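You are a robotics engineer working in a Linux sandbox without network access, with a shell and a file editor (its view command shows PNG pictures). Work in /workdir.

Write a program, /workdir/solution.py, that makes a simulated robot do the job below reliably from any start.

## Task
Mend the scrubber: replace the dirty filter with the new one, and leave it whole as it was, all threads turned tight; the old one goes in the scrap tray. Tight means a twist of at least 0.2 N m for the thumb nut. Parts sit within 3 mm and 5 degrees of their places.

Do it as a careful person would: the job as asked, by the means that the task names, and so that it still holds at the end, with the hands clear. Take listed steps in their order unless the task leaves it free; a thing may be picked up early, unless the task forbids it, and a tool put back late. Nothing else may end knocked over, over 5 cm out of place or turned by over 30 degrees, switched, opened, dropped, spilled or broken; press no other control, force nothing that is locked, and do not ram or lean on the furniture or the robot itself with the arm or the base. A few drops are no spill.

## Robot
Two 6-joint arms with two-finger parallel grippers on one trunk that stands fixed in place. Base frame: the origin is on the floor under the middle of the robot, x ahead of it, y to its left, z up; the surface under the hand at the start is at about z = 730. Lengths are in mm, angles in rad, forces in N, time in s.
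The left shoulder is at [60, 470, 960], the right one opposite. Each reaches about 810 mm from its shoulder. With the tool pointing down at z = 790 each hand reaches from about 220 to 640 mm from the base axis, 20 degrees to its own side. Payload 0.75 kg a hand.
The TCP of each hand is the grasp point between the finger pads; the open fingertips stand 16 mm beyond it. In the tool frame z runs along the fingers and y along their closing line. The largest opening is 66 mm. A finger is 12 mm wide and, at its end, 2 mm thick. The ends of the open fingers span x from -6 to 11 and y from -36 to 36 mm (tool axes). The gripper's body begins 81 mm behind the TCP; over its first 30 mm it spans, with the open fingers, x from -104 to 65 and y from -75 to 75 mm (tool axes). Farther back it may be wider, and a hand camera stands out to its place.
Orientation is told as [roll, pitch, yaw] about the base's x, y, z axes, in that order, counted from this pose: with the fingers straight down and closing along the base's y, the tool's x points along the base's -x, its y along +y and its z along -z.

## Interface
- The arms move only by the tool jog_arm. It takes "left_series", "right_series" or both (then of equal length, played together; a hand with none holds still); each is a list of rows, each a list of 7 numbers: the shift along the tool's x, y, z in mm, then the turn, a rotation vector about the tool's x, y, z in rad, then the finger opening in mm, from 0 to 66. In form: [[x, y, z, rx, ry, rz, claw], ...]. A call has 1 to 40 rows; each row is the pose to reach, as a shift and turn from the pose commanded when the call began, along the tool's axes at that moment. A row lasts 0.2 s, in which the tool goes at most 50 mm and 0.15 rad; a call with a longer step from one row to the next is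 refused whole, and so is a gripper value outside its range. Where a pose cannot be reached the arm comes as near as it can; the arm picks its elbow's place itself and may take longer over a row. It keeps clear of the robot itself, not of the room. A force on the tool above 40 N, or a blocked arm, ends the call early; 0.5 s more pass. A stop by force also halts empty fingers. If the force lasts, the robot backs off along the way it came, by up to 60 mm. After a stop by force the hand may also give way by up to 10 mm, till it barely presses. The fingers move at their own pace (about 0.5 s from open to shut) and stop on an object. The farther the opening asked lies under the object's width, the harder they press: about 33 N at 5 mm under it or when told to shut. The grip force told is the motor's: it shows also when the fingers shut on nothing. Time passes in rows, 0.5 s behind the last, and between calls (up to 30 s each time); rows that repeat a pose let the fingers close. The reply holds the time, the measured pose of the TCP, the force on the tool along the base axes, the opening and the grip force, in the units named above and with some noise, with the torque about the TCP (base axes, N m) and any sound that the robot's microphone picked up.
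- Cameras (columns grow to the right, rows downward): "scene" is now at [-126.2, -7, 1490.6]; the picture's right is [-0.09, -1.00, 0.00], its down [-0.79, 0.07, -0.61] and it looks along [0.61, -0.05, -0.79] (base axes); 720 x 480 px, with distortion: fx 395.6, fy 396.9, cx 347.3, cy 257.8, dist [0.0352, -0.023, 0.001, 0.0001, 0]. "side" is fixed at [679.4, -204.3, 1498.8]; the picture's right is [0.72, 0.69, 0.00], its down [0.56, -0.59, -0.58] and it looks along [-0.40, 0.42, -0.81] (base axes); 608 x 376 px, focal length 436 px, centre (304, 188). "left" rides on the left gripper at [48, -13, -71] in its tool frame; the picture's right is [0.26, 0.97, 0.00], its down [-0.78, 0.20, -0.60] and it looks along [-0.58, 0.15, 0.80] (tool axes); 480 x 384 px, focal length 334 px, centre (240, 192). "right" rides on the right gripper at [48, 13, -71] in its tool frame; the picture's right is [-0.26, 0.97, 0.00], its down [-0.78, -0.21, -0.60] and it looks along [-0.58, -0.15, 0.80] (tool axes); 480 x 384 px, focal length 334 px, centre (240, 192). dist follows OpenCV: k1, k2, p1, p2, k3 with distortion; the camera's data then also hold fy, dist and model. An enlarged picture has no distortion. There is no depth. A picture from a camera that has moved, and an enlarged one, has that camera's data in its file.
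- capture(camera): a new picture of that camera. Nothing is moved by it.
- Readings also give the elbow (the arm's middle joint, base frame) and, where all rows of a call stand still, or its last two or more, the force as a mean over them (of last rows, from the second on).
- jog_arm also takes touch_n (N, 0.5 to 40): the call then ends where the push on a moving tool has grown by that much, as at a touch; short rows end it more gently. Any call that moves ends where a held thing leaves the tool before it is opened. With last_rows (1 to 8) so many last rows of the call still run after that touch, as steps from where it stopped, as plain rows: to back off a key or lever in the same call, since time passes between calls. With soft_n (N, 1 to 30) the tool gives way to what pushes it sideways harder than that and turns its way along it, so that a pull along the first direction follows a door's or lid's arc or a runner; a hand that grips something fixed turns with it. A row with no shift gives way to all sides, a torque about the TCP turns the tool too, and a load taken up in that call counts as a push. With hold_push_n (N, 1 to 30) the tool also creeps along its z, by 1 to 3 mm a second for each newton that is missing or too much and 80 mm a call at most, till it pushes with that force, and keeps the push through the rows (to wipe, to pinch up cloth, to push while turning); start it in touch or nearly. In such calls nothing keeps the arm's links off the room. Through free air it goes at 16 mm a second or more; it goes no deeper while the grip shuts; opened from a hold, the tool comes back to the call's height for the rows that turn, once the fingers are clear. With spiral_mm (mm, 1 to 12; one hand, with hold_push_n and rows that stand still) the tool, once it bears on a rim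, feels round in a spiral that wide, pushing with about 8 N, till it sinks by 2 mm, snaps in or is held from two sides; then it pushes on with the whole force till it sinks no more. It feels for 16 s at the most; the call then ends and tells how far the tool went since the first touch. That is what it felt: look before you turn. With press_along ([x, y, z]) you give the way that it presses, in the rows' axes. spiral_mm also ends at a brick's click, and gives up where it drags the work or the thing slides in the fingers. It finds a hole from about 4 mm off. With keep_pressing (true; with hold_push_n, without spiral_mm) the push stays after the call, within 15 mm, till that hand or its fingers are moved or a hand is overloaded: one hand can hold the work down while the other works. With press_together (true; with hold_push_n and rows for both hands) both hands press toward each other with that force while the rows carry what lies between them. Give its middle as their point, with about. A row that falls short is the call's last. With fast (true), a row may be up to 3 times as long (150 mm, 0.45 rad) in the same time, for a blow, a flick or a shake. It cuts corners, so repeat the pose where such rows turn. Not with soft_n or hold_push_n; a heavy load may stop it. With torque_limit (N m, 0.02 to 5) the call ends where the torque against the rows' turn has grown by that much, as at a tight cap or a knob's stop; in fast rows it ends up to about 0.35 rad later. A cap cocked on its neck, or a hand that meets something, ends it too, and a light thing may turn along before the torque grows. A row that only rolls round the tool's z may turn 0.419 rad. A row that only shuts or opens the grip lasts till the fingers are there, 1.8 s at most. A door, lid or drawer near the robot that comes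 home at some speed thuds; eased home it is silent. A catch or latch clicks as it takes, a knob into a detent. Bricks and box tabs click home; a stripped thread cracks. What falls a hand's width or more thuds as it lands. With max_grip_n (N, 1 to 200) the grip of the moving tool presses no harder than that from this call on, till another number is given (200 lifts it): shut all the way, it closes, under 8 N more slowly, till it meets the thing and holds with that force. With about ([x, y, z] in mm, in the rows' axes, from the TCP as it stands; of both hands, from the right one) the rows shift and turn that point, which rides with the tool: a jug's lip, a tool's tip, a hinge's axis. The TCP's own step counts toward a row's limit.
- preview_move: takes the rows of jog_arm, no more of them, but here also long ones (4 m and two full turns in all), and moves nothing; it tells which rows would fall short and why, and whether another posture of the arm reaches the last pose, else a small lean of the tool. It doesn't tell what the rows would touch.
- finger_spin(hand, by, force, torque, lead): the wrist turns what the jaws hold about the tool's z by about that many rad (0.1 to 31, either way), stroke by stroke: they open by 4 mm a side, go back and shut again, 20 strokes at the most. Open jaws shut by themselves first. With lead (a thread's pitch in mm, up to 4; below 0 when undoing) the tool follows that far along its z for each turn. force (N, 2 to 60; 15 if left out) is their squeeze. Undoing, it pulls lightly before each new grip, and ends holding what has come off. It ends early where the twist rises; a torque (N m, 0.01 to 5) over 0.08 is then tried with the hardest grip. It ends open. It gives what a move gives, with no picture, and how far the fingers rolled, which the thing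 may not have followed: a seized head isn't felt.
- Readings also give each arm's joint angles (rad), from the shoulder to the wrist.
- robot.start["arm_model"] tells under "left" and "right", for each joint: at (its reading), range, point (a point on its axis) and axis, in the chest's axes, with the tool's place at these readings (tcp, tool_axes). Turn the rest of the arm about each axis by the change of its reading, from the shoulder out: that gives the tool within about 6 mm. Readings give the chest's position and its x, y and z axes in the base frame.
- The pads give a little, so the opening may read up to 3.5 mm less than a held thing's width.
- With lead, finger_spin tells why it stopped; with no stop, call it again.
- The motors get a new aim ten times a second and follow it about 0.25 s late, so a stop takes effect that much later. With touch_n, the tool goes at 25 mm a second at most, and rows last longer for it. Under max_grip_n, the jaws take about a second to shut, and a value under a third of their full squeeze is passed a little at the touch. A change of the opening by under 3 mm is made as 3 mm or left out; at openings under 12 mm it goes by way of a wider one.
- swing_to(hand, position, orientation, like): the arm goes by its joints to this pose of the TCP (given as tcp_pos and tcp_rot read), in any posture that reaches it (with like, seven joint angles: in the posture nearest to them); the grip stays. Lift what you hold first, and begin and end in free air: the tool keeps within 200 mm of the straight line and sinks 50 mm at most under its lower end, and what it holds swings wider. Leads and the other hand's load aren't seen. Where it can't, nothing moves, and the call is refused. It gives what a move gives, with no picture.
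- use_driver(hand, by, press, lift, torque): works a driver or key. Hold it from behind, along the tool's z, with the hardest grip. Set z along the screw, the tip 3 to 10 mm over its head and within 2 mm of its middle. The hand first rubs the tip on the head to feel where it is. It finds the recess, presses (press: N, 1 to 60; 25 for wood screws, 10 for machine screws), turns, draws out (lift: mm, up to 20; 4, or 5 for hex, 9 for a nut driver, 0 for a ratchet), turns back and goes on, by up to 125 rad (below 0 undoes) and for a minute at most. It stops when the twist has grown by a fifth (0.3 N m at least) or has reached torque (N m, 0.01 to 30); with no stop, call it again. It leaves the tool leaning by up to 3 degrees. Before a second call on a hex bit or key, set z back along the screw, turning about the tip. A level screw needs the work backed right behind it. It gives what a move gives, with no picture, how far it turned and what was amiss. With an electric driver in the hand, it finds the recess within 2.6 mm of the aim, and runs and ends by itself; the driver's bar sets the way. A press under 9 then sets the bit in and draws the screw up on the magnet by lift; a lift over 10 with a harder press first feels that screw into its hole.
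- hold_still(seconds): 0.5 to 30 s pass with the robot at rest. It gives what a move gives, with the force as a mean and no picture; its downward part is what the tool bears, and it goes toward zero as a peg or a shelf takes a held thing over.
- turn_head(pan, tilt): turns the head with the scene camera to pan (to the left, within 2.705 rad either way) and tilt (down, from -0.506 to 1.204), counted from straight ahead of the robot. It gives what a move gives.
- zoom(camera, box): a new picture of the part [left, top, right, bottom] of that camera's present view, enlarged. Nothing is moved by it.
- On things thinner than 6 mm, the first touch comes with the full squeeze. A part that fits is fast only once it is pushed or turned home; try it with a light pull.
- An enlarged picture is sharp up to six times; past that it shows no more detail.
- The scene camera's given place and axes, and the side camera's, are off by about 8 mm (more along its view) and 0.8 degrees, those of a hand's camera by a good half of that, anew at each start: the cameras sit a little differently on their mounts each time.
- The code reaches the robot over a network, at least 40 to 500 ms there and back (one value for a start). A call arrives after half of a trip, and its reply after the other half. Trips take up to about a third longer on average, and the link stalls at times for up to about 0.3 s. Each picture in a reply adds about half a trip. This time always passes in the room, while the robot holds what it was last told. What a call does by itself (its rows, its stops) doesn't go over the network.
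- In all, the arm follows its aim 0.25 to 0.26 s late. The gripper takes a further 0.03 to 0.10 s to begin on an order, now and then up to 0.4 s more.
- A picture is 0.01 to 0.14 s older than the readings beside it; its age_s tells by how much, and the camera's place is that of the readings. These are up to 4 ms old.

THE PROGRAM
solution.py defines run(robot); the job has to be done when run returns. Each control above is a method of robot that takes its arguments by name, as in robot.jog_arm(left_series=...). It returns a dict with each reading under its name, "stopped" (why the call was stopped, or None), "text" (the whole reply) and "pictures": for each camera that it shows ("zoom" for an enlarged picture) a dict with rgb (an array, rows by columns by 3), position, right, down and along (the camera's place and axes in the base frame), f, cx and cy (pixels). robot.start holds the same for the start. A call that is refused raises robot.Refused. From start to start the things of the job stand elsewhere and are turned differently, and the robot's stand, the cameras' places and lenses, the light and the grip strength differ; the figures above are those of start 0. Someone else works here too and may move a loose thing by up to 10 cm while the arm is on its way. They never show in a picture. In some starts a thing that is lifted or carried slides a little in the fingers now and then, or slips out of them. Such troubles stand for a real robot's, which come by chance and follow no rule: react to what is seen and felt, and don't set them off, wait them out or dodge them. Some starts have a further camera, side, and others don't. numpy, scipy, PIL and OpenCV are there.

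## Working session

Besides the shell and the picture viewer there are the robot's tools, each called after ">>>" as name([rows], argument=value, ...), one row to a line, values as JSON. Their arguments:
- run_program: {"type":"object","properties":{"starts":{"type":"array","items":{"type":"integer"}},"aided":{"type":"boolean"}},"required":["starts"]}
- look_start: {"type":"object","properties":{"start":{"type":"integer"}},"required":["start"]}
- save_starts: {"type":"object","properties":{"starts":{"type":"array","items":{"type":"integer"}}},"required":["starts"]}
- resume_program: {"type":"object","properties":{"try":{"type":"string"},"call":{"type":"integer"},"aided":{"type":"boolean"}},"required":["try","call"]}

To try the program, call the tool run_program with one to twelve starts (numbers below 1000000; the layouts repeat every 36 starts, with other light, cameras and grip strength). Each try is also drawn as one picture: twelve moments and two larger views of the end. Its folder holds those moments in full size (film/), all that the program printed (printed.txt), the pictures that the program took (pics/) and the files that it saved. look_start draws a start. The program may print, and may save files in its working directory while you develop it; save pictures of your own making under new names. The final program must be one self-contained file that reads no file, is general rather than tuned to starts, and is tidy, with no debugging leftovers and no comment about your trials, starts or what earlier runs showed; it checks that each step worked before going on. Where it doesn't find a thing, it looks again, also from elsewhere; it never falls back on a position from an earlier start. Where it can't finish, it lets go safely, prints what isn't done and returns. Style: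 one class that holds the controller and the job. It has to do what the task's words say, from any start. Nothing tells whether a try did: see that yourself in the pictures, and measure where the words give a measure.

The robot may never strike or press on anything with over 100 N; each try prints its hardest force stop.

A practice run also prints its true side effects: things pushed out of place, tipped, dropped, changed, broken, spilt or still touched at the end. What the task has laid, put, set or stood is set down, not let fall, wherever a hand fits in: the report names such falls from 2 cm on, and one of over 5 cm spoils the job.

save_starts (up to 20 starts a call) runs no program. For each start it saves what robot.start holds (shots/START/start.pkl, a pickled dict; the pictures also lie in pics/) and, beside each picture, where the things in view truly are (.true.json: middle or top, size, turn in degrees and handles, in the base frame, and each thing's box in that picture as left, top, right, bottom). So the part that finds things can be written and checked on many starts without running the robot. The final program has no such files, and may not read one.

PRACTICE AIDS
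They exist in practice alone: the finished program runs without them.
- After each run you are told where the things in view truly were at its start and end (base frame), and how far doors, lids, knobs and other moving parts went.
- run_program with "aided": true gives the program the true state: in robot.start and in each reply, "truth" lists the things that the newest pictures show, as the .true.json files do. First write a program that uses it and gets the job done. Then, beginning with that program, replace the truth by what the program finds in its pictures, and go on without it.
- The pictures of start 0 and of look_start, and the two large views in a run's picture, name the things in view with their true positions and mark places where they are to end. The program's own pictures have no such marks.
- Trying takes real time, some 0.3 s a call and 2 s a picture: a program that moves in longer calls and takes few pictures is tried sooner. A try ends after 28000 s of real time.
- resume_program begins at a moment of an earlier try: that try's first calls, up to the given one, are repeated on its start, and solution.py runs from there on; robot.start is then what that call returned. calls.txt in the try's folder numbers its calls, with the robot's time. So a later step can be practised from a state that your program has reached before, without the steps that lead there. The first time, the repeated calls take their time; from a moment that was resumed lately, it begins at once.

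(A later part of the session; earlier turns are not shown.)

```bash
cd /workdir/dev; cat ctl.py
```

```text
JOINTS = [0, 1, 3, 4, 5, 6]
PLAY = np.array([2.5, 20, 5, 2.5, 4, 3]) * 1e-3
DEAD = np.array([0.6, 1.5, 2.0, 1.5, 1.5, 2.5]) * 1e-3
SHOULDER = np.eye(6)[1]
BEND = 0.36
TIP, WIDE = 16.3, 66.0


def finger_corners(gap, side, back):
    """The four corners of a finger's cross section, so far behind its tip (tool frame)."""
    inner, outer = gap / 2 + 0.092 * back, gap / 2 + 2.2 + 0.42 * back
    return np.array([(x, side * y, TIP - back) for x in (-1.64 - 0.343 * back, 8.08 + 0.206 * back) for y in (inner, outer)])


def hand_points(gap):
    """Points on the fingers and on the underside of the gripper's body (tool frame)."""
    body = grid(84, 75, 12).reshape(-1, 3) + (-20, 0, -81)
    body[body[:, 0] < -50, 2] -= 14
    return np.vstack([body] + [finger_corners(gap, side, back) for side in (-1, 1) for back in range(0, 81, 8)])


def finger_edges(gap):
    """The fingers' outline as their camera sees it, with the background on the left of each tangent."""
    rows = []
    for side in (-1, 1):
        tip = finger_corners(gap, side, 0)
        for a, b, n in ((finger_corners(gap, side, 32)[0], tip[0], 20), (tip[0], tip[2], 10), (tip[3], finger_corners(gap, side, 16)[3], 16)):
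            rows += [[*(a + (b - a) * t), *(side * (b - a) / np.linalg.norm(b - a))] for t in np.linspace(0.12, 0.9, n)]
    return np.array(rows)


def camera_mount(picture, told, gap):
    """How a hand's camera truly sits on its mount, found from the outline of the black fingers."""
    edges = finger_edges(gap)
    grey = np.sqrt(picture['rgb'].astype(np.float32).max(2))
    dark = dict(picture, rgb=np.repeat(np.clip(grey, 0, 10.5)[..., None] * 24, 3, 2))
    rng, best, spread = np.random.default_rng(0), np.zeros((1, 3)), np.array([4.5, 3.5, 5.0])
    for blur in (10, 7, 5, 3.5, 2.5, 1.5):
        soft = cv2.GaussianBlur(dark['rgb'][..., 0], (0, 0), blur / 1.5)
        offsets = best[rng.integers(len(best), size=2500)] + rng.normal(size=(2500, 3)) * (spread if blur == 10 else blur / 5)
        points = (edges[:, :3] - told[:3, 3] - offsets[:, None]) @ told[:3, :3]
        uv = pixels(picture, points)
        along = pixels(picture, points + 0.1 * edges[:, 3:] @ told[:3, :3]) - uv
        normal = along[..., ::-1] * (1, -1) / np.linalg.norm(along, axis=2, keepdims=True) * blur
        a, b = (cv2.remap(soft, (uv + k * normal).astype(np.float32), None, cv2.INTER_LINEAR, borderMode=cv2.BORDER_REPLICATE) for k in (-1, 1))
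        best = offsets[np.argsort(-(b - a).mean(1))[:40]]
    guess = inv(frame(told[:3, :3], told[:3, 3] + best[0]))
    return inv(refine(dark, guess, edges, guess, np.repeat([5, 0.006], 3), (4, 3, 2, 2)).pose)


class Job:
    """Controls the robot and mends the scrubber.

    A step that goes wrong raises InterruptedError and is taken up again; RuntimeError gives the job up.
    """

    def __init__(self, robot):
        self.robot, self.reply = robot, robot.start
        self.things = catalogue()
        self.scrubber, self.tray, self.old, self.new, self.cartridge, self.fan, *self.nuts = self.things
        self.layers = [self.old, self.cartridge, self.fan]
        self.nuts[0].stud, self.nuts[1].stud = -STUD, STUD
        # The state: for each arm the errors of six joints and of its camera's mount, then the scrubber's x, y, z and yaw.
        arm_doubts = [0.02, 0.04, 0.06, 0.06, 0.06, 0.08, 0.4, 0.4, 0.4, 0.005, 0.005, 0.005]
        self.state = np.r_[np.zeros(26), TABLE + 9, 0]
        self.doubt = np.diag(np.r_[arm_doubts, arm_doubts, 12, 12, 3, 0.03] ** 2)
        self.arms = self.left, self.right = self.arm_from_model('left', 1, 0), self.arm_from_model('right', -1, 12)
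        self.scene, self.camera_shifts, self.stud_shift = None, {}, 0j

    # The arms

    def arm_from_model(self, hand, side, index):
        model, chest = self.reply['arm_model'][hand], np.array(self.reply['chest position'])
        axes, at = np.array(model['axis'])[JOINTS], np.array(model['at'])[JOINTS]
        points = np.array(model['point'])[JOINTS] + chest
        upper, fore = points[2] - points[1], points[4] - points[2]
        told = np.array([[0.256 * side, -0.776, -0.577], [0.967, 0.2055 * side, 0.153 * side], [0, -0.597, 0.803]])
        told = frame(Rotation.from_matrix(told).as_matrix(), (48, -12.8 * side, -71))
        return SimpleNamespace(
            hand=hand, side=side, index=index, at=at, q=at.copy(), aim=at.copy(), gap=WIDE, points=points,
            limits=np.array(model['range'])[JOINTS], axes=axes / np.linalg.norm(axes, axis=1)[:, None],
            home=frame(Rotation.from_matrix(np.array(model['tool_axes']).T).as_matrix(), model['tcp'] + chest),
            straight=at[2] - np.arccos(upper @ fore / np.linalg.norm(upper) / np.linalg.norm(fore)),
            load=None, held=None, opening=WIDE, sighted=at.copy(), told_mount=told,
            mount=camera_mount(self.reply['pictures'][hand], told, self.reply[hand + '_finger_gap']))

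    def call(self, name, **arguments):
        reply = getattr(self.robot, name)(**arguments)
        if 'left_tcp_pos' in reply:
            self.reply = reply
            for arm in self.arms:
                turned = Rotation.from_euler('xyz', self.read(arm, 'tcp_rot')).as_matrix()
                arm.q = self.joints_for(arm, frame(turned, self.read(arm, 'tcp_pos')) @ hanging(0),
                                        np.array(self.read(arm, 'joint angles'))[JOINTS], 0.001)
        return reply

    def read(self, arm, name):
        return self.reply[f'{arm.hand}_{name}']

    def joints_for(self, arm, read, angles, doubt):
        """Joint angles made finer by the tool's pose that was read with them."""
        pose, slope = self.forward(arm, angles)
        weight = np.repeat([1 / 0.2, 1 / 0.001], 3)
        slope = slope * weight[:, None]
        return angles + np.linalg.solve(slope.T @ slope + np.eye(6) / doubt ** 2, slope.T @ (misfit(read, pose) * weight))

    def forward(self, arm, q):
        """The tool's pose at these joint angles, and its slope with each of them."""
        chain, lines = np.eye(4), []
        for point, axis, rotation in zip(arm.points, arm.axes, turn(arm.axes * (q - arm.at)[:, None])):
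            lines.append((apply(chain, point), chain[:3, :3] @ axis))
            chain = chain @ frame(rotation, point - rotation @ point)
        pose = chain @ arm.home
        points, axes = np.array(lines).transpose(1, 0, 2)
        return pose, np.c_[np.cross(axes, pose[:3, 3] - points), axes].T

    def bias(self, arm):
        return self.state[arm.index:arm.index + 6]

    def tool(self, arm, q=None):
        """Where the tool truly is at these joint readings."""
        return self.forward(arm, (arm.q if q is None else q) + self.bias(arm))[0]

    def deviation(self, arm, goal, q):
        """The way from the fingertips at these joint readings to those of the goal, and their slope with each joint."""
        pose, slope = self.forward(arm, q + self.bias(arm))
        slope[:3] += np.cross(slope[3:].T, TIP * pose[:3, 2]).T
        return misfit(goal @ shift(z=TIP), pose @ shift(z=TIP)), slope

    def inverse(self, arm, goal, q):
        """Joint readings near q for the goal; the elbow stays bent, and where the arm is too short the tool leans outward."""
        weight = np.repeat([1.0, 20.0], 3)
        low, high = arm.limits[:, 0] + 0.045, arm.limits[:, 1] - 0.045
        low[2], low[5], high[5] = arm.straight + BEND - self.bias(arm)[2] / 2, -9, 9
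        q = np.clip(q, low, high)
        for _ in range(40):
            off, slope = self.deviation(arm, goal, q)
            step = lsq_linear(np.r_[slope * weight[:, None], 0.3 * np.eye(6)], np.r_[off * weight, np.zeros(6)],
                              (np.maximum(low - q, -0.3), np.minimum(high - q, 0.3)), 'bvls').x
            q = q + step
            if abs(step).max() < 2e-5:
                break
        return q

    def posture(self, arm, goal):
        """Joint readings for a goal anywhere over the table."""
        way = goal[:2, 3] - arm.points[0, :2]
        first = arm.home[:2, 3] - arm.points[0, :2]
        swing = np.arctan2(way[1], way[0]) - np.arctan2(first[1], first[0])
        q = arm.at + np.r_[swing * arm.axes[0, 2], 0, 0, 0, 0, (yaw_of(goal) - yaw_of(arm.home) - swing) * arm.axes[5, 2]]
        q[5] = wrapped(q[5])
        q = self.inverse(arm, goal, q)
        q[5] = np.clip(wrapped(q[5]), *(arm.limits[5] * 0.98))
        return q

    def play_rows(self, arm, aims, **options):
        """Sends aims (poses from the present command), split where they are too far apart for a row."""
        poses = [np.eye(4)]
        for aim in aims:
            start, way = poses[-1], misfit(aim, poses[-1])
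            longest = 0.14 if way[:5] @ way[:5] > 1e-12 else 0.41
            count = int(max(np.linalg.norm(way[:3]) / 45, np.linalg.norm(way[3:]) / longest)) + 1
            poses += [nudged(start, way * (i + 1) / count) for i in range(count)]
        for i in range(0, len(poses) - 1, 40):
            part = [inv(poses[i]) @ pose for pose in poses[i + 1:i + 41]]
            rows = np.round([[*p[:3, 3], *turn_of(p[:3, :3]), arm.gap] for p in part], 4).tolist()
            stopped = self.call('jog_arm', **{arm.hand + '_series': rows}, **options)['stopped']
            if stopped:
                arm.aim = arm.q + SHOULDER * PLAY / 2
            if arm.load and self.read(arm, 'finger_gap') < arm.load.width - 9:
                thing = self.release(arm)
                thing.lost = True
                raise InterruptedError(f'the {thing.name} slipped out of the hand')
            if stopped and 'touch_n' not in options:
                raise InterruptedError(f'the {arm.hand} hand was stopped')
            if stopped:
                return False
        return True

    def drive(self, arm, path, pressing=False, **options):
        """Runs through joint readings; each joint is led by the play of its friction so that it keeps to them."""
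        before, mark, lead, aims = arm.q, arm.q, arm.aim - arm.q, []
        origin = inv(self.forward(arm, arm.aim)[0])
        for q in path:
            moved = abs(q - mark) > DEAD
            lead, mark = np.where(moved, np.sign(q - mark) * PLAY, lead), np.where(moved, q, mark)
            aims.append(origin @ self.forward(arm, q + lead)[0])
        if not self.play_rows(arm, aims + aims[-1:], **options):
            return False
        arm.aim = path[-1] + lead
        if not pressing:
            slid = np.sign(lead) * (arm.q - before) > 0.003
            arm.aim = arm.q + np.clip(np.where(slid, lead, arm.aim - arm.q), -PLAY, PLAY)
        return True

    def move(self, arm, *goals, pace=22.0, **options):
        """Takes the tool along straight lines through the goals, at so many mm a row."""
        path = [arm.q]
        for goal in goals:
            first, last = path[-1], self.posture(arm, goal)
            start, end = self.tool(arm, first)[:3, 3], self.tool(arm, last)[:3, 3]
            count = int(max(np.linalg.norm(end - start) / pace, abs(last - first).max() / 0.12)) + 1
            for t in np.arange(1, count + 1) / count:
                q = first + t * (last - first)
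                path.append(self.inverse(arm, frame(self.tool(arm, q)[:3, :3], start + t * (end - start)), q))
            path.append(last)
        return self.drive(arm, path[1:-1], **options)

    def bear(self, arm, share):
        """Leads the shoulder downward by this share of its play (over 1, the hand presses), and eases the other joints."""
        aim = arm.q + np.where(SHOULDER, share * PLAY, np.clip(arm.aim - arm.q, -PLAY, PLAY))
        if abs(aim - arm.aim).max() > 0.004:
            self.play_rows(arm, [inv(self.forward(arm, arm.aim)[0]) @ self.forward(arm, aim)[0]])
            arm.aim = aim

    def downward(self, arm, q):
        """The turn of the shoulder that lowers the tool by a mm."""
        return SHOULDER / -self.forward(arm, q)[1][2, 1]

    def lift(self, arm, z, up=1):
        """Raises the tool to at least about this height by the shoulder alone, or lets it sink to there."""
        for _ in range(3 if up > 0 else 6):
            if up * (way := z - self.tool(arm)[2, 3]) > 2:
                self.drive(arm, [arm.q - self.downward(arm, arm.q) * way * share for share in (0.5, 1)])

    def lower(self, arm, goal):
        """Goes down toward a goal that may lie a little beyond a touch: the soft arm then presses with a few newtons."""
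        self.move(arm, goal, pace=3, pressing=True, touch_n=25)

    def dab(self, arm, goal, depth, yaw):
        """Presses down through the goal by the shoulder alone, which keeps best to its way."""
        q = self.posture(arm, goal)
        down = self.downward(arm, q)
        self.settle(arm, self.tool(arm, q - 8 * down), 2, 3, 0.03, 0.02)
        self.bear(arm, 0.3)
        above = max((q - arm.q)[1] / down[1], 0)
        self.settle(arm, self.tool(arm, q - above * down), 0.45, 6, yaw, 0.025)
        self.drive(arm, [arm.q + down * way for way in np.linspace(1, above + depth, 8)], pressing=True)

    def travel(self, arm, goal):
        """Goes to the goal over the top of all that stands on the way."""
        tool, (x, y, z) = self.tool(arm), self.state[24:27]
        if np.linalg.norm(goal[:2, 3] - tool[:2, 3]) < 40 and abs(self.posture(arm, goal)[5] - arm.q[5]) < 0.3:
            return self.move(arm, goal, pace=14)
        passes = np.linalg.norm(np.linspace(tool[:2, 3], goal[:2, 3]) - (x, y), axis=1).min() < 130
        safe = z + (138 if passes else 80)
        up, over = ([shift(z=safe - pose[2, 3]) @ pose] if pose[2, 3] < safe - 4 else [] for pose in (tool, goal))
        return self.move(arm, *up, *over, goal)

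    def rest(self, arm):
        """Takes the hand aside, out of the way of the other hand and of the cameras."""
        goal = hanging(0, arm.points[0] + (240, -110 * arm.side, 0))
        goal[2, 3] = TABLE + 270
        if np.linalg.norm(goal[:3, 3] - self.tool(arm)[:3, 3]) > 50:
            self.travel(arm, goal)

    def shortfall(self, arm, goal):
        """By about how many mm the goal is out of the arm's reach."""
        off = misfit(goal, self.tool(arm, self.posture(arm, goal)))
        return max(np.linalg.norm(off[:3]) + 250 * np.linalg.norm(off[3:]) - 4, 0)

    def settle(self, arm, goal, across=0.8, height=1.5, yaw=0.008, lean=0.025):
        """Brings the tool to the goal, at the last without the elbow; tells whether it got there.

        Every move scatters, and the more so the straighter the arm is.
        """
        q = self.posture(arm, goal)
        goal, bend, gain, pushed = self.tool(arm, q), q[2] - arm.straight, 0.85, 0.0
        across, height = max(across, 0.5 / bend), max(height, 1.25 / bend)
        for tries in range(12):
            if tries > 4:
                across, height = 1.1 * across, 1.1 * height
            off, slope = self.deviation(arm, goal, arm.q)
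            before, lift = arm.q, abs(off[2]) > height
            if np.linalg.norm(off[:3]) > 18 or np.hypot(*off[3:5]) > lean or abs(off[5]) > 0.1:
                self.move(arm, goal, pace=8)
            elif np.hypot(*off[:2]) > across or lift or abs(off[5]) > yaw:
                weight = np.array([3, 3, 3 * lift, 60, 60, 200])
                slope = slope * weight[:, None] * [1, lift, 0, 1, 1, 1]
                step = gain * np.linalg.solve(slope.T @ slope + np.eye(6) * 400, slope.T @ (off * weight))
                self.drive(arm, [arm.q + step / 2, arm.q + step])
                gain = max(0.85 * gain, 0.5)
            else:
                return True
            pushed = pushed - off[2] if off[2] < -height and arm.q[1] < before[1] + 0.003 else 0
            if pushed > 25:
                arm.aim = arm.aim + 0.7 * pushed * self.downward(arm, arm.q)
                self.bear(arm, 0)
                break
        return False

    def grip(self, arm, gap, force=200):
        arm.gap = gap
        self.play_rows(arm, [np.eye(4)], max_grip_n=force)
        return self.read(arm, 'finger_gap')

    def release(self, arm):
        """Notes that the hand's load is loose from now on, where the hand had it."""
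        thing, arm.load = arm.load, None
        thing.pose = self.tool(arm) @ arm.held
        return thing

    def roll(self, arm, to):
        """Turns the last joint alone to this reading."""
        by = to - arm.q[5]
        count = int(abs(by) / 0.4) + 1
        self.play_rows(arm, [level(-by * (i + 1) / count) for i in range(count)])
        arm.aim[5] = arm.q[5]
```

```bash
cd /workdir/dev; cat eye.py devmain.py
```

```text
    # The eyes

    def mount(self, arm, state=None):
        return nudged(arm.mount, (self.state if state is None else state)[arm.index + 6:arm.index + 12])

    def eye(self, arm, q, state):
        return self.forward(arm, q + state[arm.index:arm.index + 6])[0] @ self.mount(arm, state)

    def masked(self, picture, *clouds):
        """A copy of the picture without the parts that these clouds of points (camera's frame) cover."""
        mask = np.zeros(picture['rgb'].shape[:2], np.uint8)
        for cloud in clouds:
            cv2.fillConvexPoly(mask, cv2.convexHull(pixels(picture, cloud).astype(np.int32)), 1)
        mask = cv2.dilate(mask, np.ones((7, 7), np.uint8)) > 0
        return {**picture, 'mask': mask | picture.get('mask', False), 'field': None}

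    def snap(self, arm):
        """A picture of a hand's camera, with the joint readings at it and the fingers masked."""
        picture = dict(self.call('capture', camera=arm.hand)['pictures'][arm.hand])
        picture['q'] = self.joints_for(arm, camera_of(picture) @ inv(arm.told_mount), arm.q, 0.002)
        picture['eye'] = self.eye(arm, picture['q'], self.state)
        fingers = [np.vstack([finger_corners(self.read(arm, 'finger_gap'), side, back) for back in (0, 60)]) for side in (-1, 1)]
        return self.masked(picture, *(apply(inv(arm.mount), finger) for finger in fingers))

    def past_load(self, arm, picture):
        return self.masked(picture, apply(inv(self.mount(arm)) @ arm.held, skin(arm.load))) if arm.load else picture

    def overview(self, camera, plane, half_sides):
        """An enlarged picture of a level area, from the scene camera or the side camera."""
        whole = self.scene if camera == 'scene' else self.robot.start['pictures'][camera]
        corners = np.array([(x * half_sides[0], y * half_sides[1], z) for x in (-1, 1) for y in (-1, 1) for z in (0, 60)])
        uv = np.clip(pixels(whole, apply(inv(camera_of(whole)) @ plane, corners)), 0, whole['rgb'].shape[1::-1])
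        box = [int(edge) for edge in (*uv.min(0), *uv.max(0))]
        picture = dict(self.call('zoom', camera=camera, box=box)['pictures']['zoom'])
        picture['eye'] = shift(*self.camera_shifts.get(camera, ())) @ camera_of(picture)
        return picture

    def view(self, arm, pose, height, swing=0.0):
        """Brings a hand's camera to look at a place, from the side of the arm's shoulder but for the swing."""
        self.rest(self.right if arm is self.left else self.left)
        if not arm.load:
            arm.gap = WIDE
        way = pose[:2, 3] - arm.points[0, :2]
        yaw, back = np.arctan2(way[1], way[0]) + swing, max(30, np.linalg.norm(way) - 560)
        x, y = pose[:2, 3] - back * np.array([np.cos(yaw), np.sin(yaw)])
        self.travel(arm, hanging(yaw, (max(x, TRUNK + 50), y, self.state[26] + height)))

    def shape_of(self, thing):
        if thing is not self.scrubber:
            return thing.shape
        solids, marks, z = list(thing.shape['solids']), thing.shape['marks'], self.stack_top([])
        for layer in self.layers:
            solids += [(*solid[:4], solid[4] + z, solid[5] + z) for solid in layer.shape['solids']]
            marks, z = [(*layer.window, layer.height + z)], z + layer.height
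        for nut in self.nuts:
            if nut.stud:
                solids += [(nut.stud, *solid[1:4], solid[4] + z + nut.rise, solid[5] + z + nut.rise) for solid in nut.shape['solids']]
                marks = marks + [(nut.stud, *mark[1:4], mark[4] + z + nut.rise) for mark in nut.shape['marks']]
        solids += [(*disc(3, x), z, STUD_TOP - 1) for x in (-STUD, STUD) if x not in [nut.stud for nut in self.nuts]]
        return dict(solids=solids, marks=marks)

    def stack_top(self, layers):
        return self.scrubber.shape['solids'][-1][5] + sum(layer.height for layer in layers)

    def on_stack(self, x=0.0, z=0.0):
        return self.scrubber.pose @ shift(x, 0, self.stack_top(self.layers) + z)

    def note_scrubber(self, state):
        self.state, self.scrubber.pose = state, level(state[27], state[24:27])

    def sight(self, arm, picture=None):
        """Finds the scrubber as it should be, and learns its place and the arm's errors; tells whether it was there."""
        picture = self.past_load(arm, picture or self.snap(arm))
        drift, stretched = np.zeros(len(self.state)), abs(arm.q - arm.sighted)[1:3].max()
        drift[arm.index:arm.index + 6], drift[24:] = 0.0006 + 0.01 * stretched * np.array([0, 1, 1, 0, 0.5, 0]), (0.5, 0.5, 0, 0.005)
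        arm.sighted = arm.q
        self.doubt += np.diag(drift ** 2)

        def expected(state):
            return inv(self.eye(arm, picture['q'], state)) @ level(state[27], state[24:27])

        def slopes(state):
            pose = expected(state)
            return np.array([misfit(expected(state + 1e-4 * unit), pose) for unit in np.eye(len(state))]).T / 1e-4

        guess, slope = expected(self.state), slopes(self.state)
        axes = np.kron(np.eye(2), guess[:3, :3])
        spread = np.sqrt(np.diag(axes.T @ slope @ self.doubt @ slope.T @ axes)) + np.repeat([1.5, 0.008], 3)
        if spread[:2].max() > 15 and self.fan in self.layers:
            guess[:3, 3] = coloured_spots(picture, guess, (130, 130), self.scrubber, 1)[0][1][:3, 3]
            spread = np.minimum(spread, (8, 8, 14, 1, 1, 1))
        fit = locate(picture, guess, self.shape_of(self.scrubber), spread, self.scrubber.share + 0.15)
        noise = 4 * inv(fit.firmness + np.eye(6) * 1e-3) + np.diag(np.repeat([0.3, 0.003], 3) ** 2)
        state = self.state
        for _ in range(3):
            slope = slopes(state)
            error, weight = misfit(fit.pose, expected(state)) + slope @ (state - self.state), inv(slope @ self.doubt @ slope.T + noise)
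            gain = self.doubt @ slope.T @ weight
            state = self.state + gain @ error
        self.surprise = error @ weight @ error
        if fit.share < self.scrubber.share or self.surprise > 50:
            return False
        if fit.share < 0.6 and spread[3:].max() < 0.03:
            share, pose = self.stance(arm, picture)
            if share > fit.share + 0.08 and not self.seated(pose):
                return False
        self.doubt -= gain @ slope @ self.doubt
        self.note_scrubber(state)
        return True

    def stance(self, arm, picture):
        """How well the scrubber is seen and its pose, which may be off its seat."""
        fit = locate(self.past_load(arm, picture), inv(picture['eye']) @ self.scrubber.pose, self.shape_of(self.scrubber),
                     (5, 5, 5, 0.06, 0.05, 0.08), 0.72)
        return fit.share, picture['eye'] @ fit.pose

    def seated(self, pose):
        return tilt_of(pose) < 0.04 and pose[2, 3] < self.state[26] + 4

    def sight_again(self):
        """Looks at the scrubber from other sides, ready to find it shifted or off its seat; tells whether it is as it should be."""
        arm = self.left
        for swing in (0, 1.2, -1.2) * 2:
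            self.view(arm, self.scrubber.pose, 150, swing)
            picture = self.snap(arm)
            share, pose = self.stance(arm, picture)
            if share > 0.55 and not self.seated(pose):
                self.reseat(pose)
            elif self.sight(arm, picture):
                return True
            else:
                self.doubt[24:, 24:] += np.diag([3, 3, 0, 0.03]) ** 2
        return False

    def look(self, arm, thing, spread):
        """Finds a loose thing near its noted pose with a hand's camera; tells whether it was there."""
        picture = self.snap(arm)
        if thing is self.tray and self.old.pose is not None:
            picture = self.masked(picture, apply(inv(picture['eye']) @ self.old.pose, skin(self.old)))
        guess, spread = inv(picture['eye']) @ thing.pose, (*spread[:5], 0.001 if thing.round else spread[5])
        fit = locate(picture, guess, thing.shape, spread, thing.share + 0.1)
        thing.lost = (fit.share < thing.share or np.square(misfit(inv(guess) @ fit.pose, np.eye(4)) / spread)[:5].sum() > 22
                      or thing is not self.tray and not has_colour(picture, fit.pose, thing))
        if not thing.lost:
            pose = picture['eye'] @ fit.pose
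            thing.pose = level(yaw_of(pose), pose[:3, 3]) if tilt_of(pose) < 0.04 else pose
            if thing.round and abs(pose[2, 3] - self.state[26]) < 5 and not self.in_tray(pose, 0):
                thing.pose = at_height(thing, thing.pose, picture['eye'], (pose[2, 3] + 2 * self.state[26]) / 3)
        return not thing.lost

    def check_hold(self, arm, picture=None, depth_doubt=3):
        """Measures how the hand holds its load; tells whether the load could be made out."""
        picture, thing = picture or self.snap(arm), arm.load
        for slack in (1, 3):
            spread = np.array((2, 1, depth_doubt, 0.02, 0.06, 0.001) if thing.round else (4, 1.2, depth_doubt, 0.03, 0.06, 0.03))
            fit = locate(picture, inv(self.mount(arm)) @ arm.held, thing.shape, spread * (slack, 1, slack, 1, slack, 1))
            if fit.share > thing.share:
                arm.held = self.mount(arm) @ fit.pose
                return True
        self.grip(arm, 0)
        return False

    def nut_rise(self, nut):
        """How far the nut on its stud is seen to stand over the fan, or None."""
        picture = self.snap(self.left)
        if not self.sight(self.left, picture):
            share, pose = self.stance(self.left, picture)
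            self.expect(share > 0.3 and self.seated(pose), 'the scrubber has shifted')
        seat = inv(picture['eye']) @ self.on_stack(nut.stud)
        fit = locate(picture, seat @ shift(z=nut.rise), nut.shape, (0.8, 0.8, 2.5, 0.01, 0.01, 0.001))
        return (inv(seat) @ fit.pose)[2, 3] if fit.share > nut.share else None

    def spots(self, picture, thing, plane, half_sides):
        """Poses on a level area where the picture seems to show the thing, the likeliest first."""
        eye, found = picture['eye'], []
        for other in self.things:
            if other not in (thing, self.tray) and other.pose is not None and not other.lost and thing is not self.scrubber:
                for *rim, low, top in self.shape_of(other)['solids']:
                    cloud = apply(other.pose, np.vstack([ring(*rim, z, 8.0)[:, :3] for z in (low, top)]))
                    if cloud[:, 2].max() > plane[2, 3] + 6:
                        picture = self.masked(picture, apply(inv(eye), cloud))
        for score, pose in coloured_spots(picture, inv(eye) @ plane, half_sides, thing):
            if score > 0.12:
                fit = locate(picture, pose, self.shape_of(thing), (4, 4, 1, 0.005, 0.005, 0.001 if thing.round else 0.08))
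                found.append(SimpleNamespace(pose=level(yaw_of(eye @ fit.pose), (eye @ fit.pose)[:3, 3]), merit=score * fit.share))
        for spot in found:
            if thing.pose is not None and np.cos(yaw_of(spot.pose) - yaw_of(thing.pose)) < 0:
                spot.pose = spot.pose @ level(np.pi)
        return sorted(found, key=lambda spot: -spot.merit)

    def find_scrubber(self):
        """Finds the scrubber on the table, and learns the errors of both arms by it."""
        area, doubt = (shift(430, 40, self.state[26]), (250, 400)), self.doubt.copy()
        for camera, pan in (('scene', 0.05), ('side', 0.05), ('scene', 0.45), ('scene', -0.35)):
            if camera not in self.robot.start['pictures']:
                continue
            self.call('turn_head', pan=pan, tilt=0.95)
            self.scene = self.call('capture', camera='scene')['pictures']['scene']
            for spot in self.spots(self.overview(camera, *area), self.scrubber, *area):
                if spot.merit < 0.13:
                    continue
                self.doubt = doubt.copy()
                self.note_scrubber(np.r_[np.zeros(24), spot.pose[:2, 3], area[0][2, 3], wrapped(yaw_of(spot.pose) + np.pi / 2, np.pi) - np.pi / 2])
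                if self.survey(self.left, (1.8, 190), (0.3, 150), (-1.3, 140)) >= 2:
                    if self.survey(self.right, (0.4, 200), (-0.3, 170)) < 2:
                        self.survey(self.right, (1.0, 170), (0, 220))
                    return
                self.rest(self.left)
        raise RuntimeError('the scrubber was not found')

    def tune_cameras(self):
        """Learns by the scrubber how far off the fixed cameras are."""
        for camera, picture in self.overviews():
            for spot in self.spots(picture, self.scrubber, *self.board())[:1]:
                if np.linalg.norm(off := (self.scrubber.pose - spot.pose)[:3, 3]) < 45:
                    self.camera_shifts[camera] = off

    def survey(self, arm, *views):
        """Sights the scrubber from several sides and heights; tells how often it was seen."""
        seen = 0
        for swing, height in views:
            self.view(arm, self.scrubber.pose, height, swing)
            seen += self.sight(arm)
        return seen

    def board(self):
        """The middle and the half sides of the part of the board that lies before the leaflet."""
        return self.scrubber.pose @ shift(y=-65), (240, 210)

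    def glance(self, *things):
        """Notes where the scene camera now sees these things; those that it does not see keep their places."""
        picture = self.overview('scene', *self.board())
        for thing in things:
            spots = self.spots(picture, thing, *self.board())
            if spots and spots[0].merit > 0.17:
                thing.pose, thing.lost = spots[0].pose, False

    def overviews(self):
        """The fixed cameras and their pictures of the board, with the hands out of the way."""
        for arm in self.arms:
            self.rest(arm)
        for camera in ('scene', 'side'):
            if camera in self.robot.start['pictures']:
                yield camera, self.overview(camera, *self.board())

    def outlooks(self, last):
        """Pictures of the board: from the fixed cameras, then from the hands round the last known place and all over."""
        yield from [picture for _, picture in self.overviews()]
        views = [(last, swing) for swing in (0, 1.5, -1.5) if last is not None]
        for x, y in ((-130, -170), (0, -170), (130, -170), (130, -70), (130, 40), (0, 60), (-130, 40), (-130, -70), (0, -70)):
            views += [(self.scrubber.pose @ shift(x, y), swing) for swing in (0, 1.5)]
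        for place, swing in views:
            self.view(self.nearest_arm(place), place, 220, swing)
            yield self.snap(self.nearest_arm(place))

    def nearest_arm(self, pose):
        left, right = (np.linalg.norm(pose[:2, 3] - arm.points[0, :2]) for arm in self.arms)
        return self.left if left < max(right, 620) else self.right

    def search_stack(self, thing):
        """Looks for a lost thing on the studs and on top of the stack; tells whether it was there."""
        arm, tips = self.left, STUD_TOP - self.stack_top(self.layers)
        self.view(arm, self.scrubber.pose, 160)
        if thing.round:
            poses = [self.on_stack(x, THREAD) for x in (-STUD, STUD) if x not in [nut.stud for nut in self.nuts]]
            poses += [spot.pose for spot in self.spots(self.snap(arm), thing, self.on_stack(), (50, 32))[:2]]
        else:
            poses = [self.on_stack(z=z) for z in (0, tips)]
        for spread in (NEAR, ASKEW):
            for pose in poses:
                thing.pose = pose
                if self.confirm(arm, thing, spread, 160):
                    x, y, z = (inv(self.on_stack()) @ thing.pose)[:3, 3]
                    if z < -6:
                        thing.lost = True
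                        continue
                    if thing.round and np.hypot(abs(x) - STUD, y) < 7 and z < THREAD + 3 and tilt_of(thing.pose) < 0.15:
                        thing.pose, thing.stud, thing.rise = None, int(np.sign(x)) * STUD, THREAD if z > THREAD - 1.5 else max(z - 1, 0)
                    elif not thing.round and np.hypot(x, y) < 4 and z < 4:
                        thing.pose = None
                        self.layers.append(thing)
                    return True
        return False

    def confirm(self, arm, thing, spread, height):
        """Whether a thing is seen near its noted pose from two sides."""
        self.view(arm, thing.pose, height)
        if self.look(arm, thing, spread):
            self.view(arm, thing.pose, height, 1.0)
            self.look(arm, thing, NEAR)
        return not thing.lost

    def search(self, thing):
        """Finds a thing that is not where it was noted."""
        last = thing.pose
        if last is not None and last[2, 3] > self.state[26] + 20 and np.linalg.norm(last[:2, 3] - self.state[24:26]) < 90:
            if self.search_stack(thing):
                return
        for picture in self.outlooks(last):
            for spot in self.spots(picture, thing, *self.board())[:2]:
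                for spread in (FAR, ASKEW):
                    thing.pose = spot.pose
                    if self.confirm(self.nearest_arm(spot.pose), thing, spread, 110):
                        return
        raise RuntimeError(f'the {thing.name} was not found')



import pickle, os, time, traceback
np.set_printoptions(precision=1, suppress=True, linewidth=200)
NAMES = {'air scrubber base': 'base', 'scrap tray': 'tray', 'scrubber fan': 'fan', 'carbon cartridge': 'cart', 'dirty filter': 'old', 'filter': 'new', 'thumb nut': 'nut'}
LOG, TRUTH, COUNT, LASTFIT, SHOWN, LINES = [], {}, [0], [None], {}, []
_locate, _print = locate, print
def print(*a): LINES.append('>>> ' + ' '.join(map(str, a))); _print('%d' % COUNT[0], *a)
def locate(picture, guess, shape, spread, *a):
    fit = _locate(picture, guess, shape, spread, *a)
    LASTFIT[0] = fit; fit.off = misfit(inv(guess) @ fit.pose, np.eye(4)) * [1, 1, 1, 57.3, 57.3, 57.3]; fit.id = len([1 for l in LOG if l[0] == 'fit'])
    LOG.append(('fit', dict(fit=vars(fit), guess=guess, shape=shape, spread=spread, call=COUNT[0], pic={k: (np.packbits(v) if k == 'mask' else v) for k, v in picture.items() if k not in ('soft', 'field', 'rgb')}), {}))
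    return fit
def fs():
    f = LASTFIT[0]; return '#%d %.2f %s' % (f.id, f.share, f.off)
def ps(p): return '%s y%.0f t%.1f' % (p[:3, 3], np.degrees(yaw_of(p)), np.degrees(tilt_of(p)))
D = [1, 1, 1, 57.3, 57.3, 57.3]
PATCH, FAIL = '', []
class Dev(Job):
    depth = 0
    def say(self, *a): LINES.append(' '.join(map(str, ('%d t%.0f' % (COUNT[0], self.reply['time']), *a))))
    def call(self, name, **arguments):
        reply = super().call(name, **arguments); COUNT[0] += 1
        LOG.append((name, arguments, {k: v for k, v in reply.items() if k != 'pictures'}))
        if reply.get('stopped'): self.say('STOP', reply['stopped'].replace('stopped in ', '').replace('the force on the tool changed by as much as was asked', 'touch').split('; the commanded')[0][:150])
        for w in ('thud', 'crack', 'click'):
            if w in reply.get('text', ''): self.say('SOUND', w)
        if reply.get('truth'): self.truths(reply['truth'])
        if self.reply['time'] > CAP: raise SystemError('cap')
        return reply
    def truths(self, truth):
        out = []
        for n, short in NAMES.items():
            now = [(*map(int, t['centre']), int(t['yaw']), int(t['tilt'])) for t in truth if t['name'] == n]
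            new = [v for v in now if not any(abs(np.subtract(v, w)).max() <= 1 for w in SHOWN.get(n, []))]
            if new: out.append('%s %s' % (short, ' '.join(','.join(map(str, v)) for v in new))); SHOWN[n] = now if len(now) > 1 or short != 'nut' else (SHOWN.get(n, []) + now)[-2:]
        if out: self.say('   TRUE', '; '.join(out))
    def sight(self, arm, *a, **k):
        r = super().sight(arm, *a, **k)
        self.say('sight', arm.hand, r, fs(), 's%.0f' % self.surprise, self.state[24:27], '%.1f' % np.degrees(self.state[27]), np.round(self.bias(arm) * 1e3).astype(int), (inv(self.on_stack()) @ self.load_pose(arm))[:3, 3] if arm.load else ''); return r
    def look(self, arm, thing, *a, **k):
        r = super().look(arm, thing, *a, **k); self.say('look', arm.hand, thing.name, r, fs(), ps(thing.pose)); return r
    def check_hold(self, arm, *a, **k):
        r = super().check_hold(arm, *a, **k); off = self.hold_for(arm.load) @ arm.held
        self.say('hold', arm.load.name, r, fs(), misfit(off, np.eye(4)) * D); return r
    def nut_rise(self, nut):
        r = super().nut_rise(nut); self.say('rise', r if r is None else round(r, 2), 'exp %.2f' % nut.rise, fs()); return r
    def spots(self, picture, thing, *a):
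        r = super().spots(picture, thing, *a); self.say('spots', thing.name, '; '.join('%.2f %s' % (s.merit, ps(s.pose)) for s in r)); return r
    def plan_grasp(self, thing):
        r = super().plan_grasp(thing); self.say('plan', thing.name, r[0].hand, r[1], r[2][:3, 3], ps(thing.pose)); return r
    def free_place(self, arm, *a):
        r = super().free_place(arm, *a); self.say('place', arm.load.name, ps(r)); return r
    def settle(self, arm, goal, *a, **k):
        n = COUNT[0]; self.depth += 1
        try: r = super().settle(arm, goal, *a, **k)
        finally: self.depth -= 1
        if COUNT[0] > n: self.say('settle', COUNT[0] - n, r, misfit(goal, self.tool(arm)) * D)
        return r
    def move(self, arm, *goals, **k):
        r = super().move(arm, *goals, **k)
        if not self.depth and k.get('pace', 22) < 7: self.say('move', 'press' * k.get('pressing', 0), self.tool(arm)[:3, 3], misfit(goals[-1], self.tool(arm)) * D, self.read(arm, 'wrist_force'))
        return r
    def lift(self, arm, z, up=1):
        n = COUNT[0]; super().lift(arm, z, up); self.say('lift', COUNT[0] - n, '%.1f' % (self.tool(arm)[2, 3] - z))
    def wrench(self, nut):
        r = super().wrench(nut); self.say('wrench %.3f' % r); return r
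    def dab(self, arm, goal, *a):
        super().dab(arm, goal, *a); self.say('dab', misfit(goal, self.tool(arm)) * D, self.read(arm, 'wrist_force'), 'h %.1f' % self.height_on_studs(arm))
    def play_rows(self, arm, aims, **k):
        r = super().play_rows(arm, aims, **k)
        if all(abs(a[:3, 3]).max() < 1e-9 for a in aims) and arm.gap < 20: self.say('roll', 'J7 %.3f' % arm.q[5], 'gap', self.read(arm, 'finger_gap'), self.read(arm, 'grasp_force'), 'F', self.read(arm, 'wrist_force'), 'M', self.read(arm, 'moment')[2], self.tool(arm)[:3, 3])
        return r
    def steps(self):
        out = []
        for i, (name, step) in list(enumerate(super().steps()))[FIRST:LAST + 1]:
            def wrapped_step(i=i, name=name, step=step):
                self.say('=====', i, name)
                pickle.dump((COUNT[0], {k: v for k, v in vars(self).items() if k != 'robot'}), open('ck_%d_%d.pkl' % (i, COUNT[0]), 'wb'))
                if FAIL: FAIL.pop(); raise InterruptedError('test')
                return step()
            out.append((name, wrapped_step))
        return out
def run(robot):
    if RESUME:
        j = Dev.__new__(Dev); COUNT[0], d = pickle.load(open(RESUME, 'rb')); vars(j).update(d); j.robot = robot
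        if abs(robot.start['time'] - j.reply['time']) > 1.5:
            j.reply = robot.start
            for a in j.arms:
                a.q = np.array(j.read(a, 'joint angles'))[JOINTS]; a.aim = a.q.copy()
        exec(PATCH)
    else:
        j = Dev(robot); j.truths(robot.start.get('truth', []))
    try: j.run()
    except Exception: print(traceback.format_exc())
    finally:
        print('t', j.reply['time'], 'cpu %.0f' % time.process_time())
        pickle.dump(LOG, open('log.pkl', 'wb')); open('trace.txt', 'w').write('\n'.join(LINES) + '\n')
```

```bash
cd /workdir/dev; cat t5.py; cat ed.py; cat st2.py; cat tr.sh; cat raw.py; cat dbg.py; ls ../runs | tail -30
```

```text
from col import *
import time, lib
lib.camera_mount=lambda p,told,g: told
def ps(p,S): q=inv(S)@p; return '(%4.0f %4.0f %4.0f)'%(q[0,3],q[1,3],np.degrees(yaw_of(q)))
import sys
for s in (range(36) if len(sys.argv)<2 else map(int,sys.argv[1:])):
    st=pickle.load(open('../shots/%d/start.pkl'%s,'rb')); T=truth(s); t0=time.time()
    j=Job(SimpleNamespace(start=st)); c=T['air scrubber base']['centre']
    j.note_scrubber(np.r_[np.zeros(24),c[0],c[1],739,-np.pi/2]); S=j.scrubber.pose
    j.tray.pose=shift(c[0]+20,c[1]+165,739); f=T['filter']; j.new.pose=level(np.radians(f['yaw']),(*f['centre'][:2],739))
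    out='%2d %d,%d new%s '%(s,c[0],c[1],ps(j.new.pose,S))
    def aside(arm,th,hold):
        arm.load,arm.held=th,inv(hold); th.pose=None
        th.pose=j.free_place(arm,[]); arm.load=None
        return ps(th.pose,S)+('!%.0f'%j.shortfall(arm,th.pose@hold) if j.shortfall(arm,th.pose@hold)>0 else '')
    def plan(th):
        arm,lean,hold=j.plan_grasp(th); g=th.pose@hold
        return arm,hold,'[%s %.2f %.0f r%.0f s%.0f]'%(arm.hand[0],lean,(hold@shift(3,0,TIP))[0,3]*(not th.round),j.room(apply(g,hand_points(j.opening(th))),th),j.shortfall(arm,g))
    try:
        for n in j.nuts: n.stud=None; out+=aside(j.left,n,j.hold_for(n))
        for th in (j.fan,j.cartridge): j.layers.pop(); out+=aside(j.left,th,j.hold_for(th))
        j.layers.pop()
        for k in range(3):
            arm,hold,txt=plan(j.new); out+=txt; j.left.load=None
            arm.load,arm.held=j.new,inv(hold)
            if j.sits_well(arm): break
            out+=aside(arm,j.new,hold)
        arm.load=None; j.new.pose=None; j.layers=[j.new,j.cartridge,j.fan]
        for th in (j.cartridge,j.fan,*j.nuts):
            txt=plan(th)[2]; th.pose=None
            if not txt.startswith('[l 0.00 0 ') and not txt.startswith('[l 0.00 -0 '): out+=' '+th.name+txt
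            if th is j.nuts[0]: th.stud=-36
    except RuntimeError as e: out+=' ERR '+str(e)
    print(out,'far%.0f'%j.shortfall(j.left,j.over_nut(36,0,0)),'%.0fs'%(time.time()-t0))
def sub(f,a,b,n=1):
    s=open(f).read(); assert s.count(a)==n,(f,a,s.count(a)); open(f,'w').write(s.replace(a,b))
def between(f,a,b,new):
    s=open(f).read(); i=s.index(a); j=s.index(b,i) if b else len(s); open(f,'w').write(s[:i]+new+s[j:])
from st import *
import os
for run in sys.argv[1:]:
    S=[]
    for d in sorted(glob.glob('/workdir/runs/%s*'%run)):
        name=os.path.basename(d)
        L=log(name); first=[l[2] for l in L if l[0]!='fit' and l[2].get('truth')]
        base=[t for r in first for t in r['truth'] if t['name']=='scrubber fan'][0]['centre']
        for s in strokes(name):
            far=np.hypot(s[4][0]-60,s[4][1]-470)
            S.append((name[-3:],s,far))
    for hard in (0,1):
      for lo,hi in ((0,560),(560,700)):
        T=[(n,s) for n,s,far in S if (s[1]>20)==hard and lo<far<hi and abs(s[2])>100]
        if not T: continue
        dz=np.array([s[8][2] for n,s in T]); up=np.array([s[5][2]-s[4][2] for n,s in T])
        print(run,'hard' if hard else 'light',lo,len(T),'hand dz',np.percentile(dz,[0,5,50,95,100]),'lift>3',[(n,s[0],int(s[5][2]-s[4][2])) for n,s in T if s[5][2]-s[4][2]>3],'stops',[(n,s[0]) for n,s in T if s[12]],'miss>20',sum(abs(s[3])>20 for n,s in T))
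#!/bin/bash
# tr.sh run from to : trace lines between call numbers
awk -v a=$2 -v b=$3 '{ if ($1 ~ /^[0-9]+$/) c=$1; if (c>=a && c<=b) print }' /workdir/runs/$1*/trace.txt | sed 's/  */ /g; s/\[ /[/g; s/ \]/]/g' | cut -c1-${4:-170}
from dbg import *
import sys
run,a,b=sys.argv[1],int(sys.argv[2]),int(sys.argv[3]); off=int(sys.argv[4]) if len(sys.argv)>4 else 0
L=[l for l in log(run) if l[0]!='fit']
for i,(n,arg,r) in enumerate(L,1+off):
    if a<=i<=b and n=='jog_arm':
        h='left' if 'left_series' in arg else 'right'; rows=arg[h+'_series']
        extra=[l for l in r['text'].split('\n') if not l.startswith(('left_','right_','time','chest','head','left joints','right joints'))]
        print(i,len(rows),np.round(rows[-1][:3],1),np.round(np.array(rows[-1][3:6])*1000),'q',r[h+'_joint angles'],r[h+'_tcp_pos'],r[h+'_wrist_force'],' | '.join(extra)[:200])
from lib import *
import pickle,glob
np.set_printoptions(precision=2,suppress=True,linewidth=200)
def draw(p,pose,edges,good=None,sc=1,im=None,gam=0.7):
    if im is None: im=cv2.resize(np.uint8(255*(p['rgb'][...,::-1]/255.)**gam),None,fx=sc,fy=sc,interpolation=cv2.INTER_CUBIC)
    for i,q in enumerate(pixels(p,apply(pose,edges[:,:3]))):
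        if abs(q).max()<5000: cv2.circle(im,tuple(int(v) for v in np.round((q+.5)*sc-.5)),1,(0,255,0) if good is None or len(good)!=len(edges) or good[i]>.5 else (255,0,255),-1)
    return im
def rectify(p,pose,z=0,s=8,a=56,b=36,gam=0.7):
    X,Y=np.meshgrid(np.arange(-a,a,1/s),np.arange(b,-b,-1/s))
    u=pixels(p,apply(pose,np.stack([X,Y,z+0*X],-1))).astype(np.float32)
    return np.uint8(255*(cv2.remap(np.ascontiguousarray(p['rgb'][...,::-1]),u,None,cv2.INTER_CUBIC)/255.)**gam)
def sheet(ims,cols=4,name='/tmp/a.png',size=None):
    size=size or ims[0].shape[1::-1]
    ims=[cv2.resize(i,size,interpolation=cv2.INTER_AREA) for i in ims]; ims+=[ims[0]*0]*(-len(ims)%cols)
    cv2.imwrite(name,np.vstack([np.hstack(ims[r:r+cols]) for r in range(0,len(ims),cols)]))
def log(run): return pickle.load(open(glob.glob('/workdir/runs/%s*/log.pkl'%run)[0],'rb'))
def fits(run): return [l[1] for l in log(run) if l[0]=='fit']
def show(run,ids,cols=3,sc=1.3,name='/tmp/a.png'):
    F=fits(run); ims=[]
    for i in ids:
        f=F[i]; im=draw(withrgb(run,f),f['fit']['pose'],f['fit']['edges'],f['fit']['good'],sc); cv2.putText(im,'#%d %.2f'%(i,f['fit']['share']),(5,20),0,.7,(0,255,255),2); ims.append(im)
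    sheet(ims,cols,name)
import functools,os
@functools.lru_cache(None)
def picmap(run):
    d=glob.glob('/workdir/runs/%s*'%run)[0]
    files=sorted([g for g in glob.glob(d+'/pics/*.png') if not os.path.basename(g).startswith('000')],key=lambda g:int(os.path.basename(g).split('_')[0]))
    L=[l for l in log(run) if l[0]!='fit']
    first=min([l[1]['call'] for l in log(run) if l[0]=='fit' ][:1])
    calls=[i+1 for i,l in enumerate(L) if l[0] in('capture','zoom')]
    off=first-[c for c in calls][0] if first>20 else 0
    return [c+off for c in calls],files[-len(calls):]
def withrgb(run,f):
    calls,files=picmap(run)
    g=[files[max(i for i,c in enumerate(calls) if c<=f['call'])]]
    p=dict(f['pic'],rgb=np.ascontiguousarray(cv2.imread(g[0])[...,::-1]))
    if 'mask' in p: p['mask']=np.unpackbits(p['mask'])[:p['rgb'].shape[0]*p['rgb'].shape[1]].reshape(p['rgb'].shape[:2])>0
    return p
def crop(run,ids,sc=4,half=75,cols=3,name='/tmp/a.png'):
    F=fits(run); ims=[]
    for i in ids:
        f=F[i]; p=withrgb(run,f); im=draw(p,f['fit']['pose'],f['fit']['edges'],f['fit']['good'],sc)
        c=(pixels(p,apply(f['fit']['pose'],[0,0,8]))*sc).astype(int); h=half*sc
        im=cv2.copyMakeBorder(im,h,h,h,h,0)[c[1]:c[1]+2*h,c[0]:c[0]+2*h].copy()
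        cv2.putText(im,'#%d %.2f'%(i,f['fit']['share']),(5,20),0,.7,(0,255,255),2); ims.append(im)
    sheet(ims,cols,name)
if __name__=='__main__':
    import sys; ids=[int(a) for a in sys.argv[2:]]; show(sys.argv[1],ids,3 if len(ids)>4 else 2,1.2 if len(ids)>4 else 1.6)
022_start113
022_start114
022_start123
022_start124
022_start129
022_start130
022_start131
022_start137
022_start138
022_start139
022_start141
023_start113
024_start113
025_start113
026_start113
027_start113
028_start110
029_start123
030_start142
030_start143
030_start144
030_start145
030_start146
030_start147
030_start148
030_start149
030_start150
030_start151
030_start152
030_start153
```

```bash
cd /workdir/dev; python st2.py 030 2>&1 | tail -60
```

```text
030 light 0 196 hand dz [-1.1  -0.8   0.25  1.03  1.6 ] lift>3 [] stops [] miss>20 0
030 light 560 92 hand dz [-3.7  -2.6   0.05  2.65 11.9 ] lift>3 [('147', 243, 5), ('151', 219, 12), ('151', 887, 10)] stops [] miss>20 0
```

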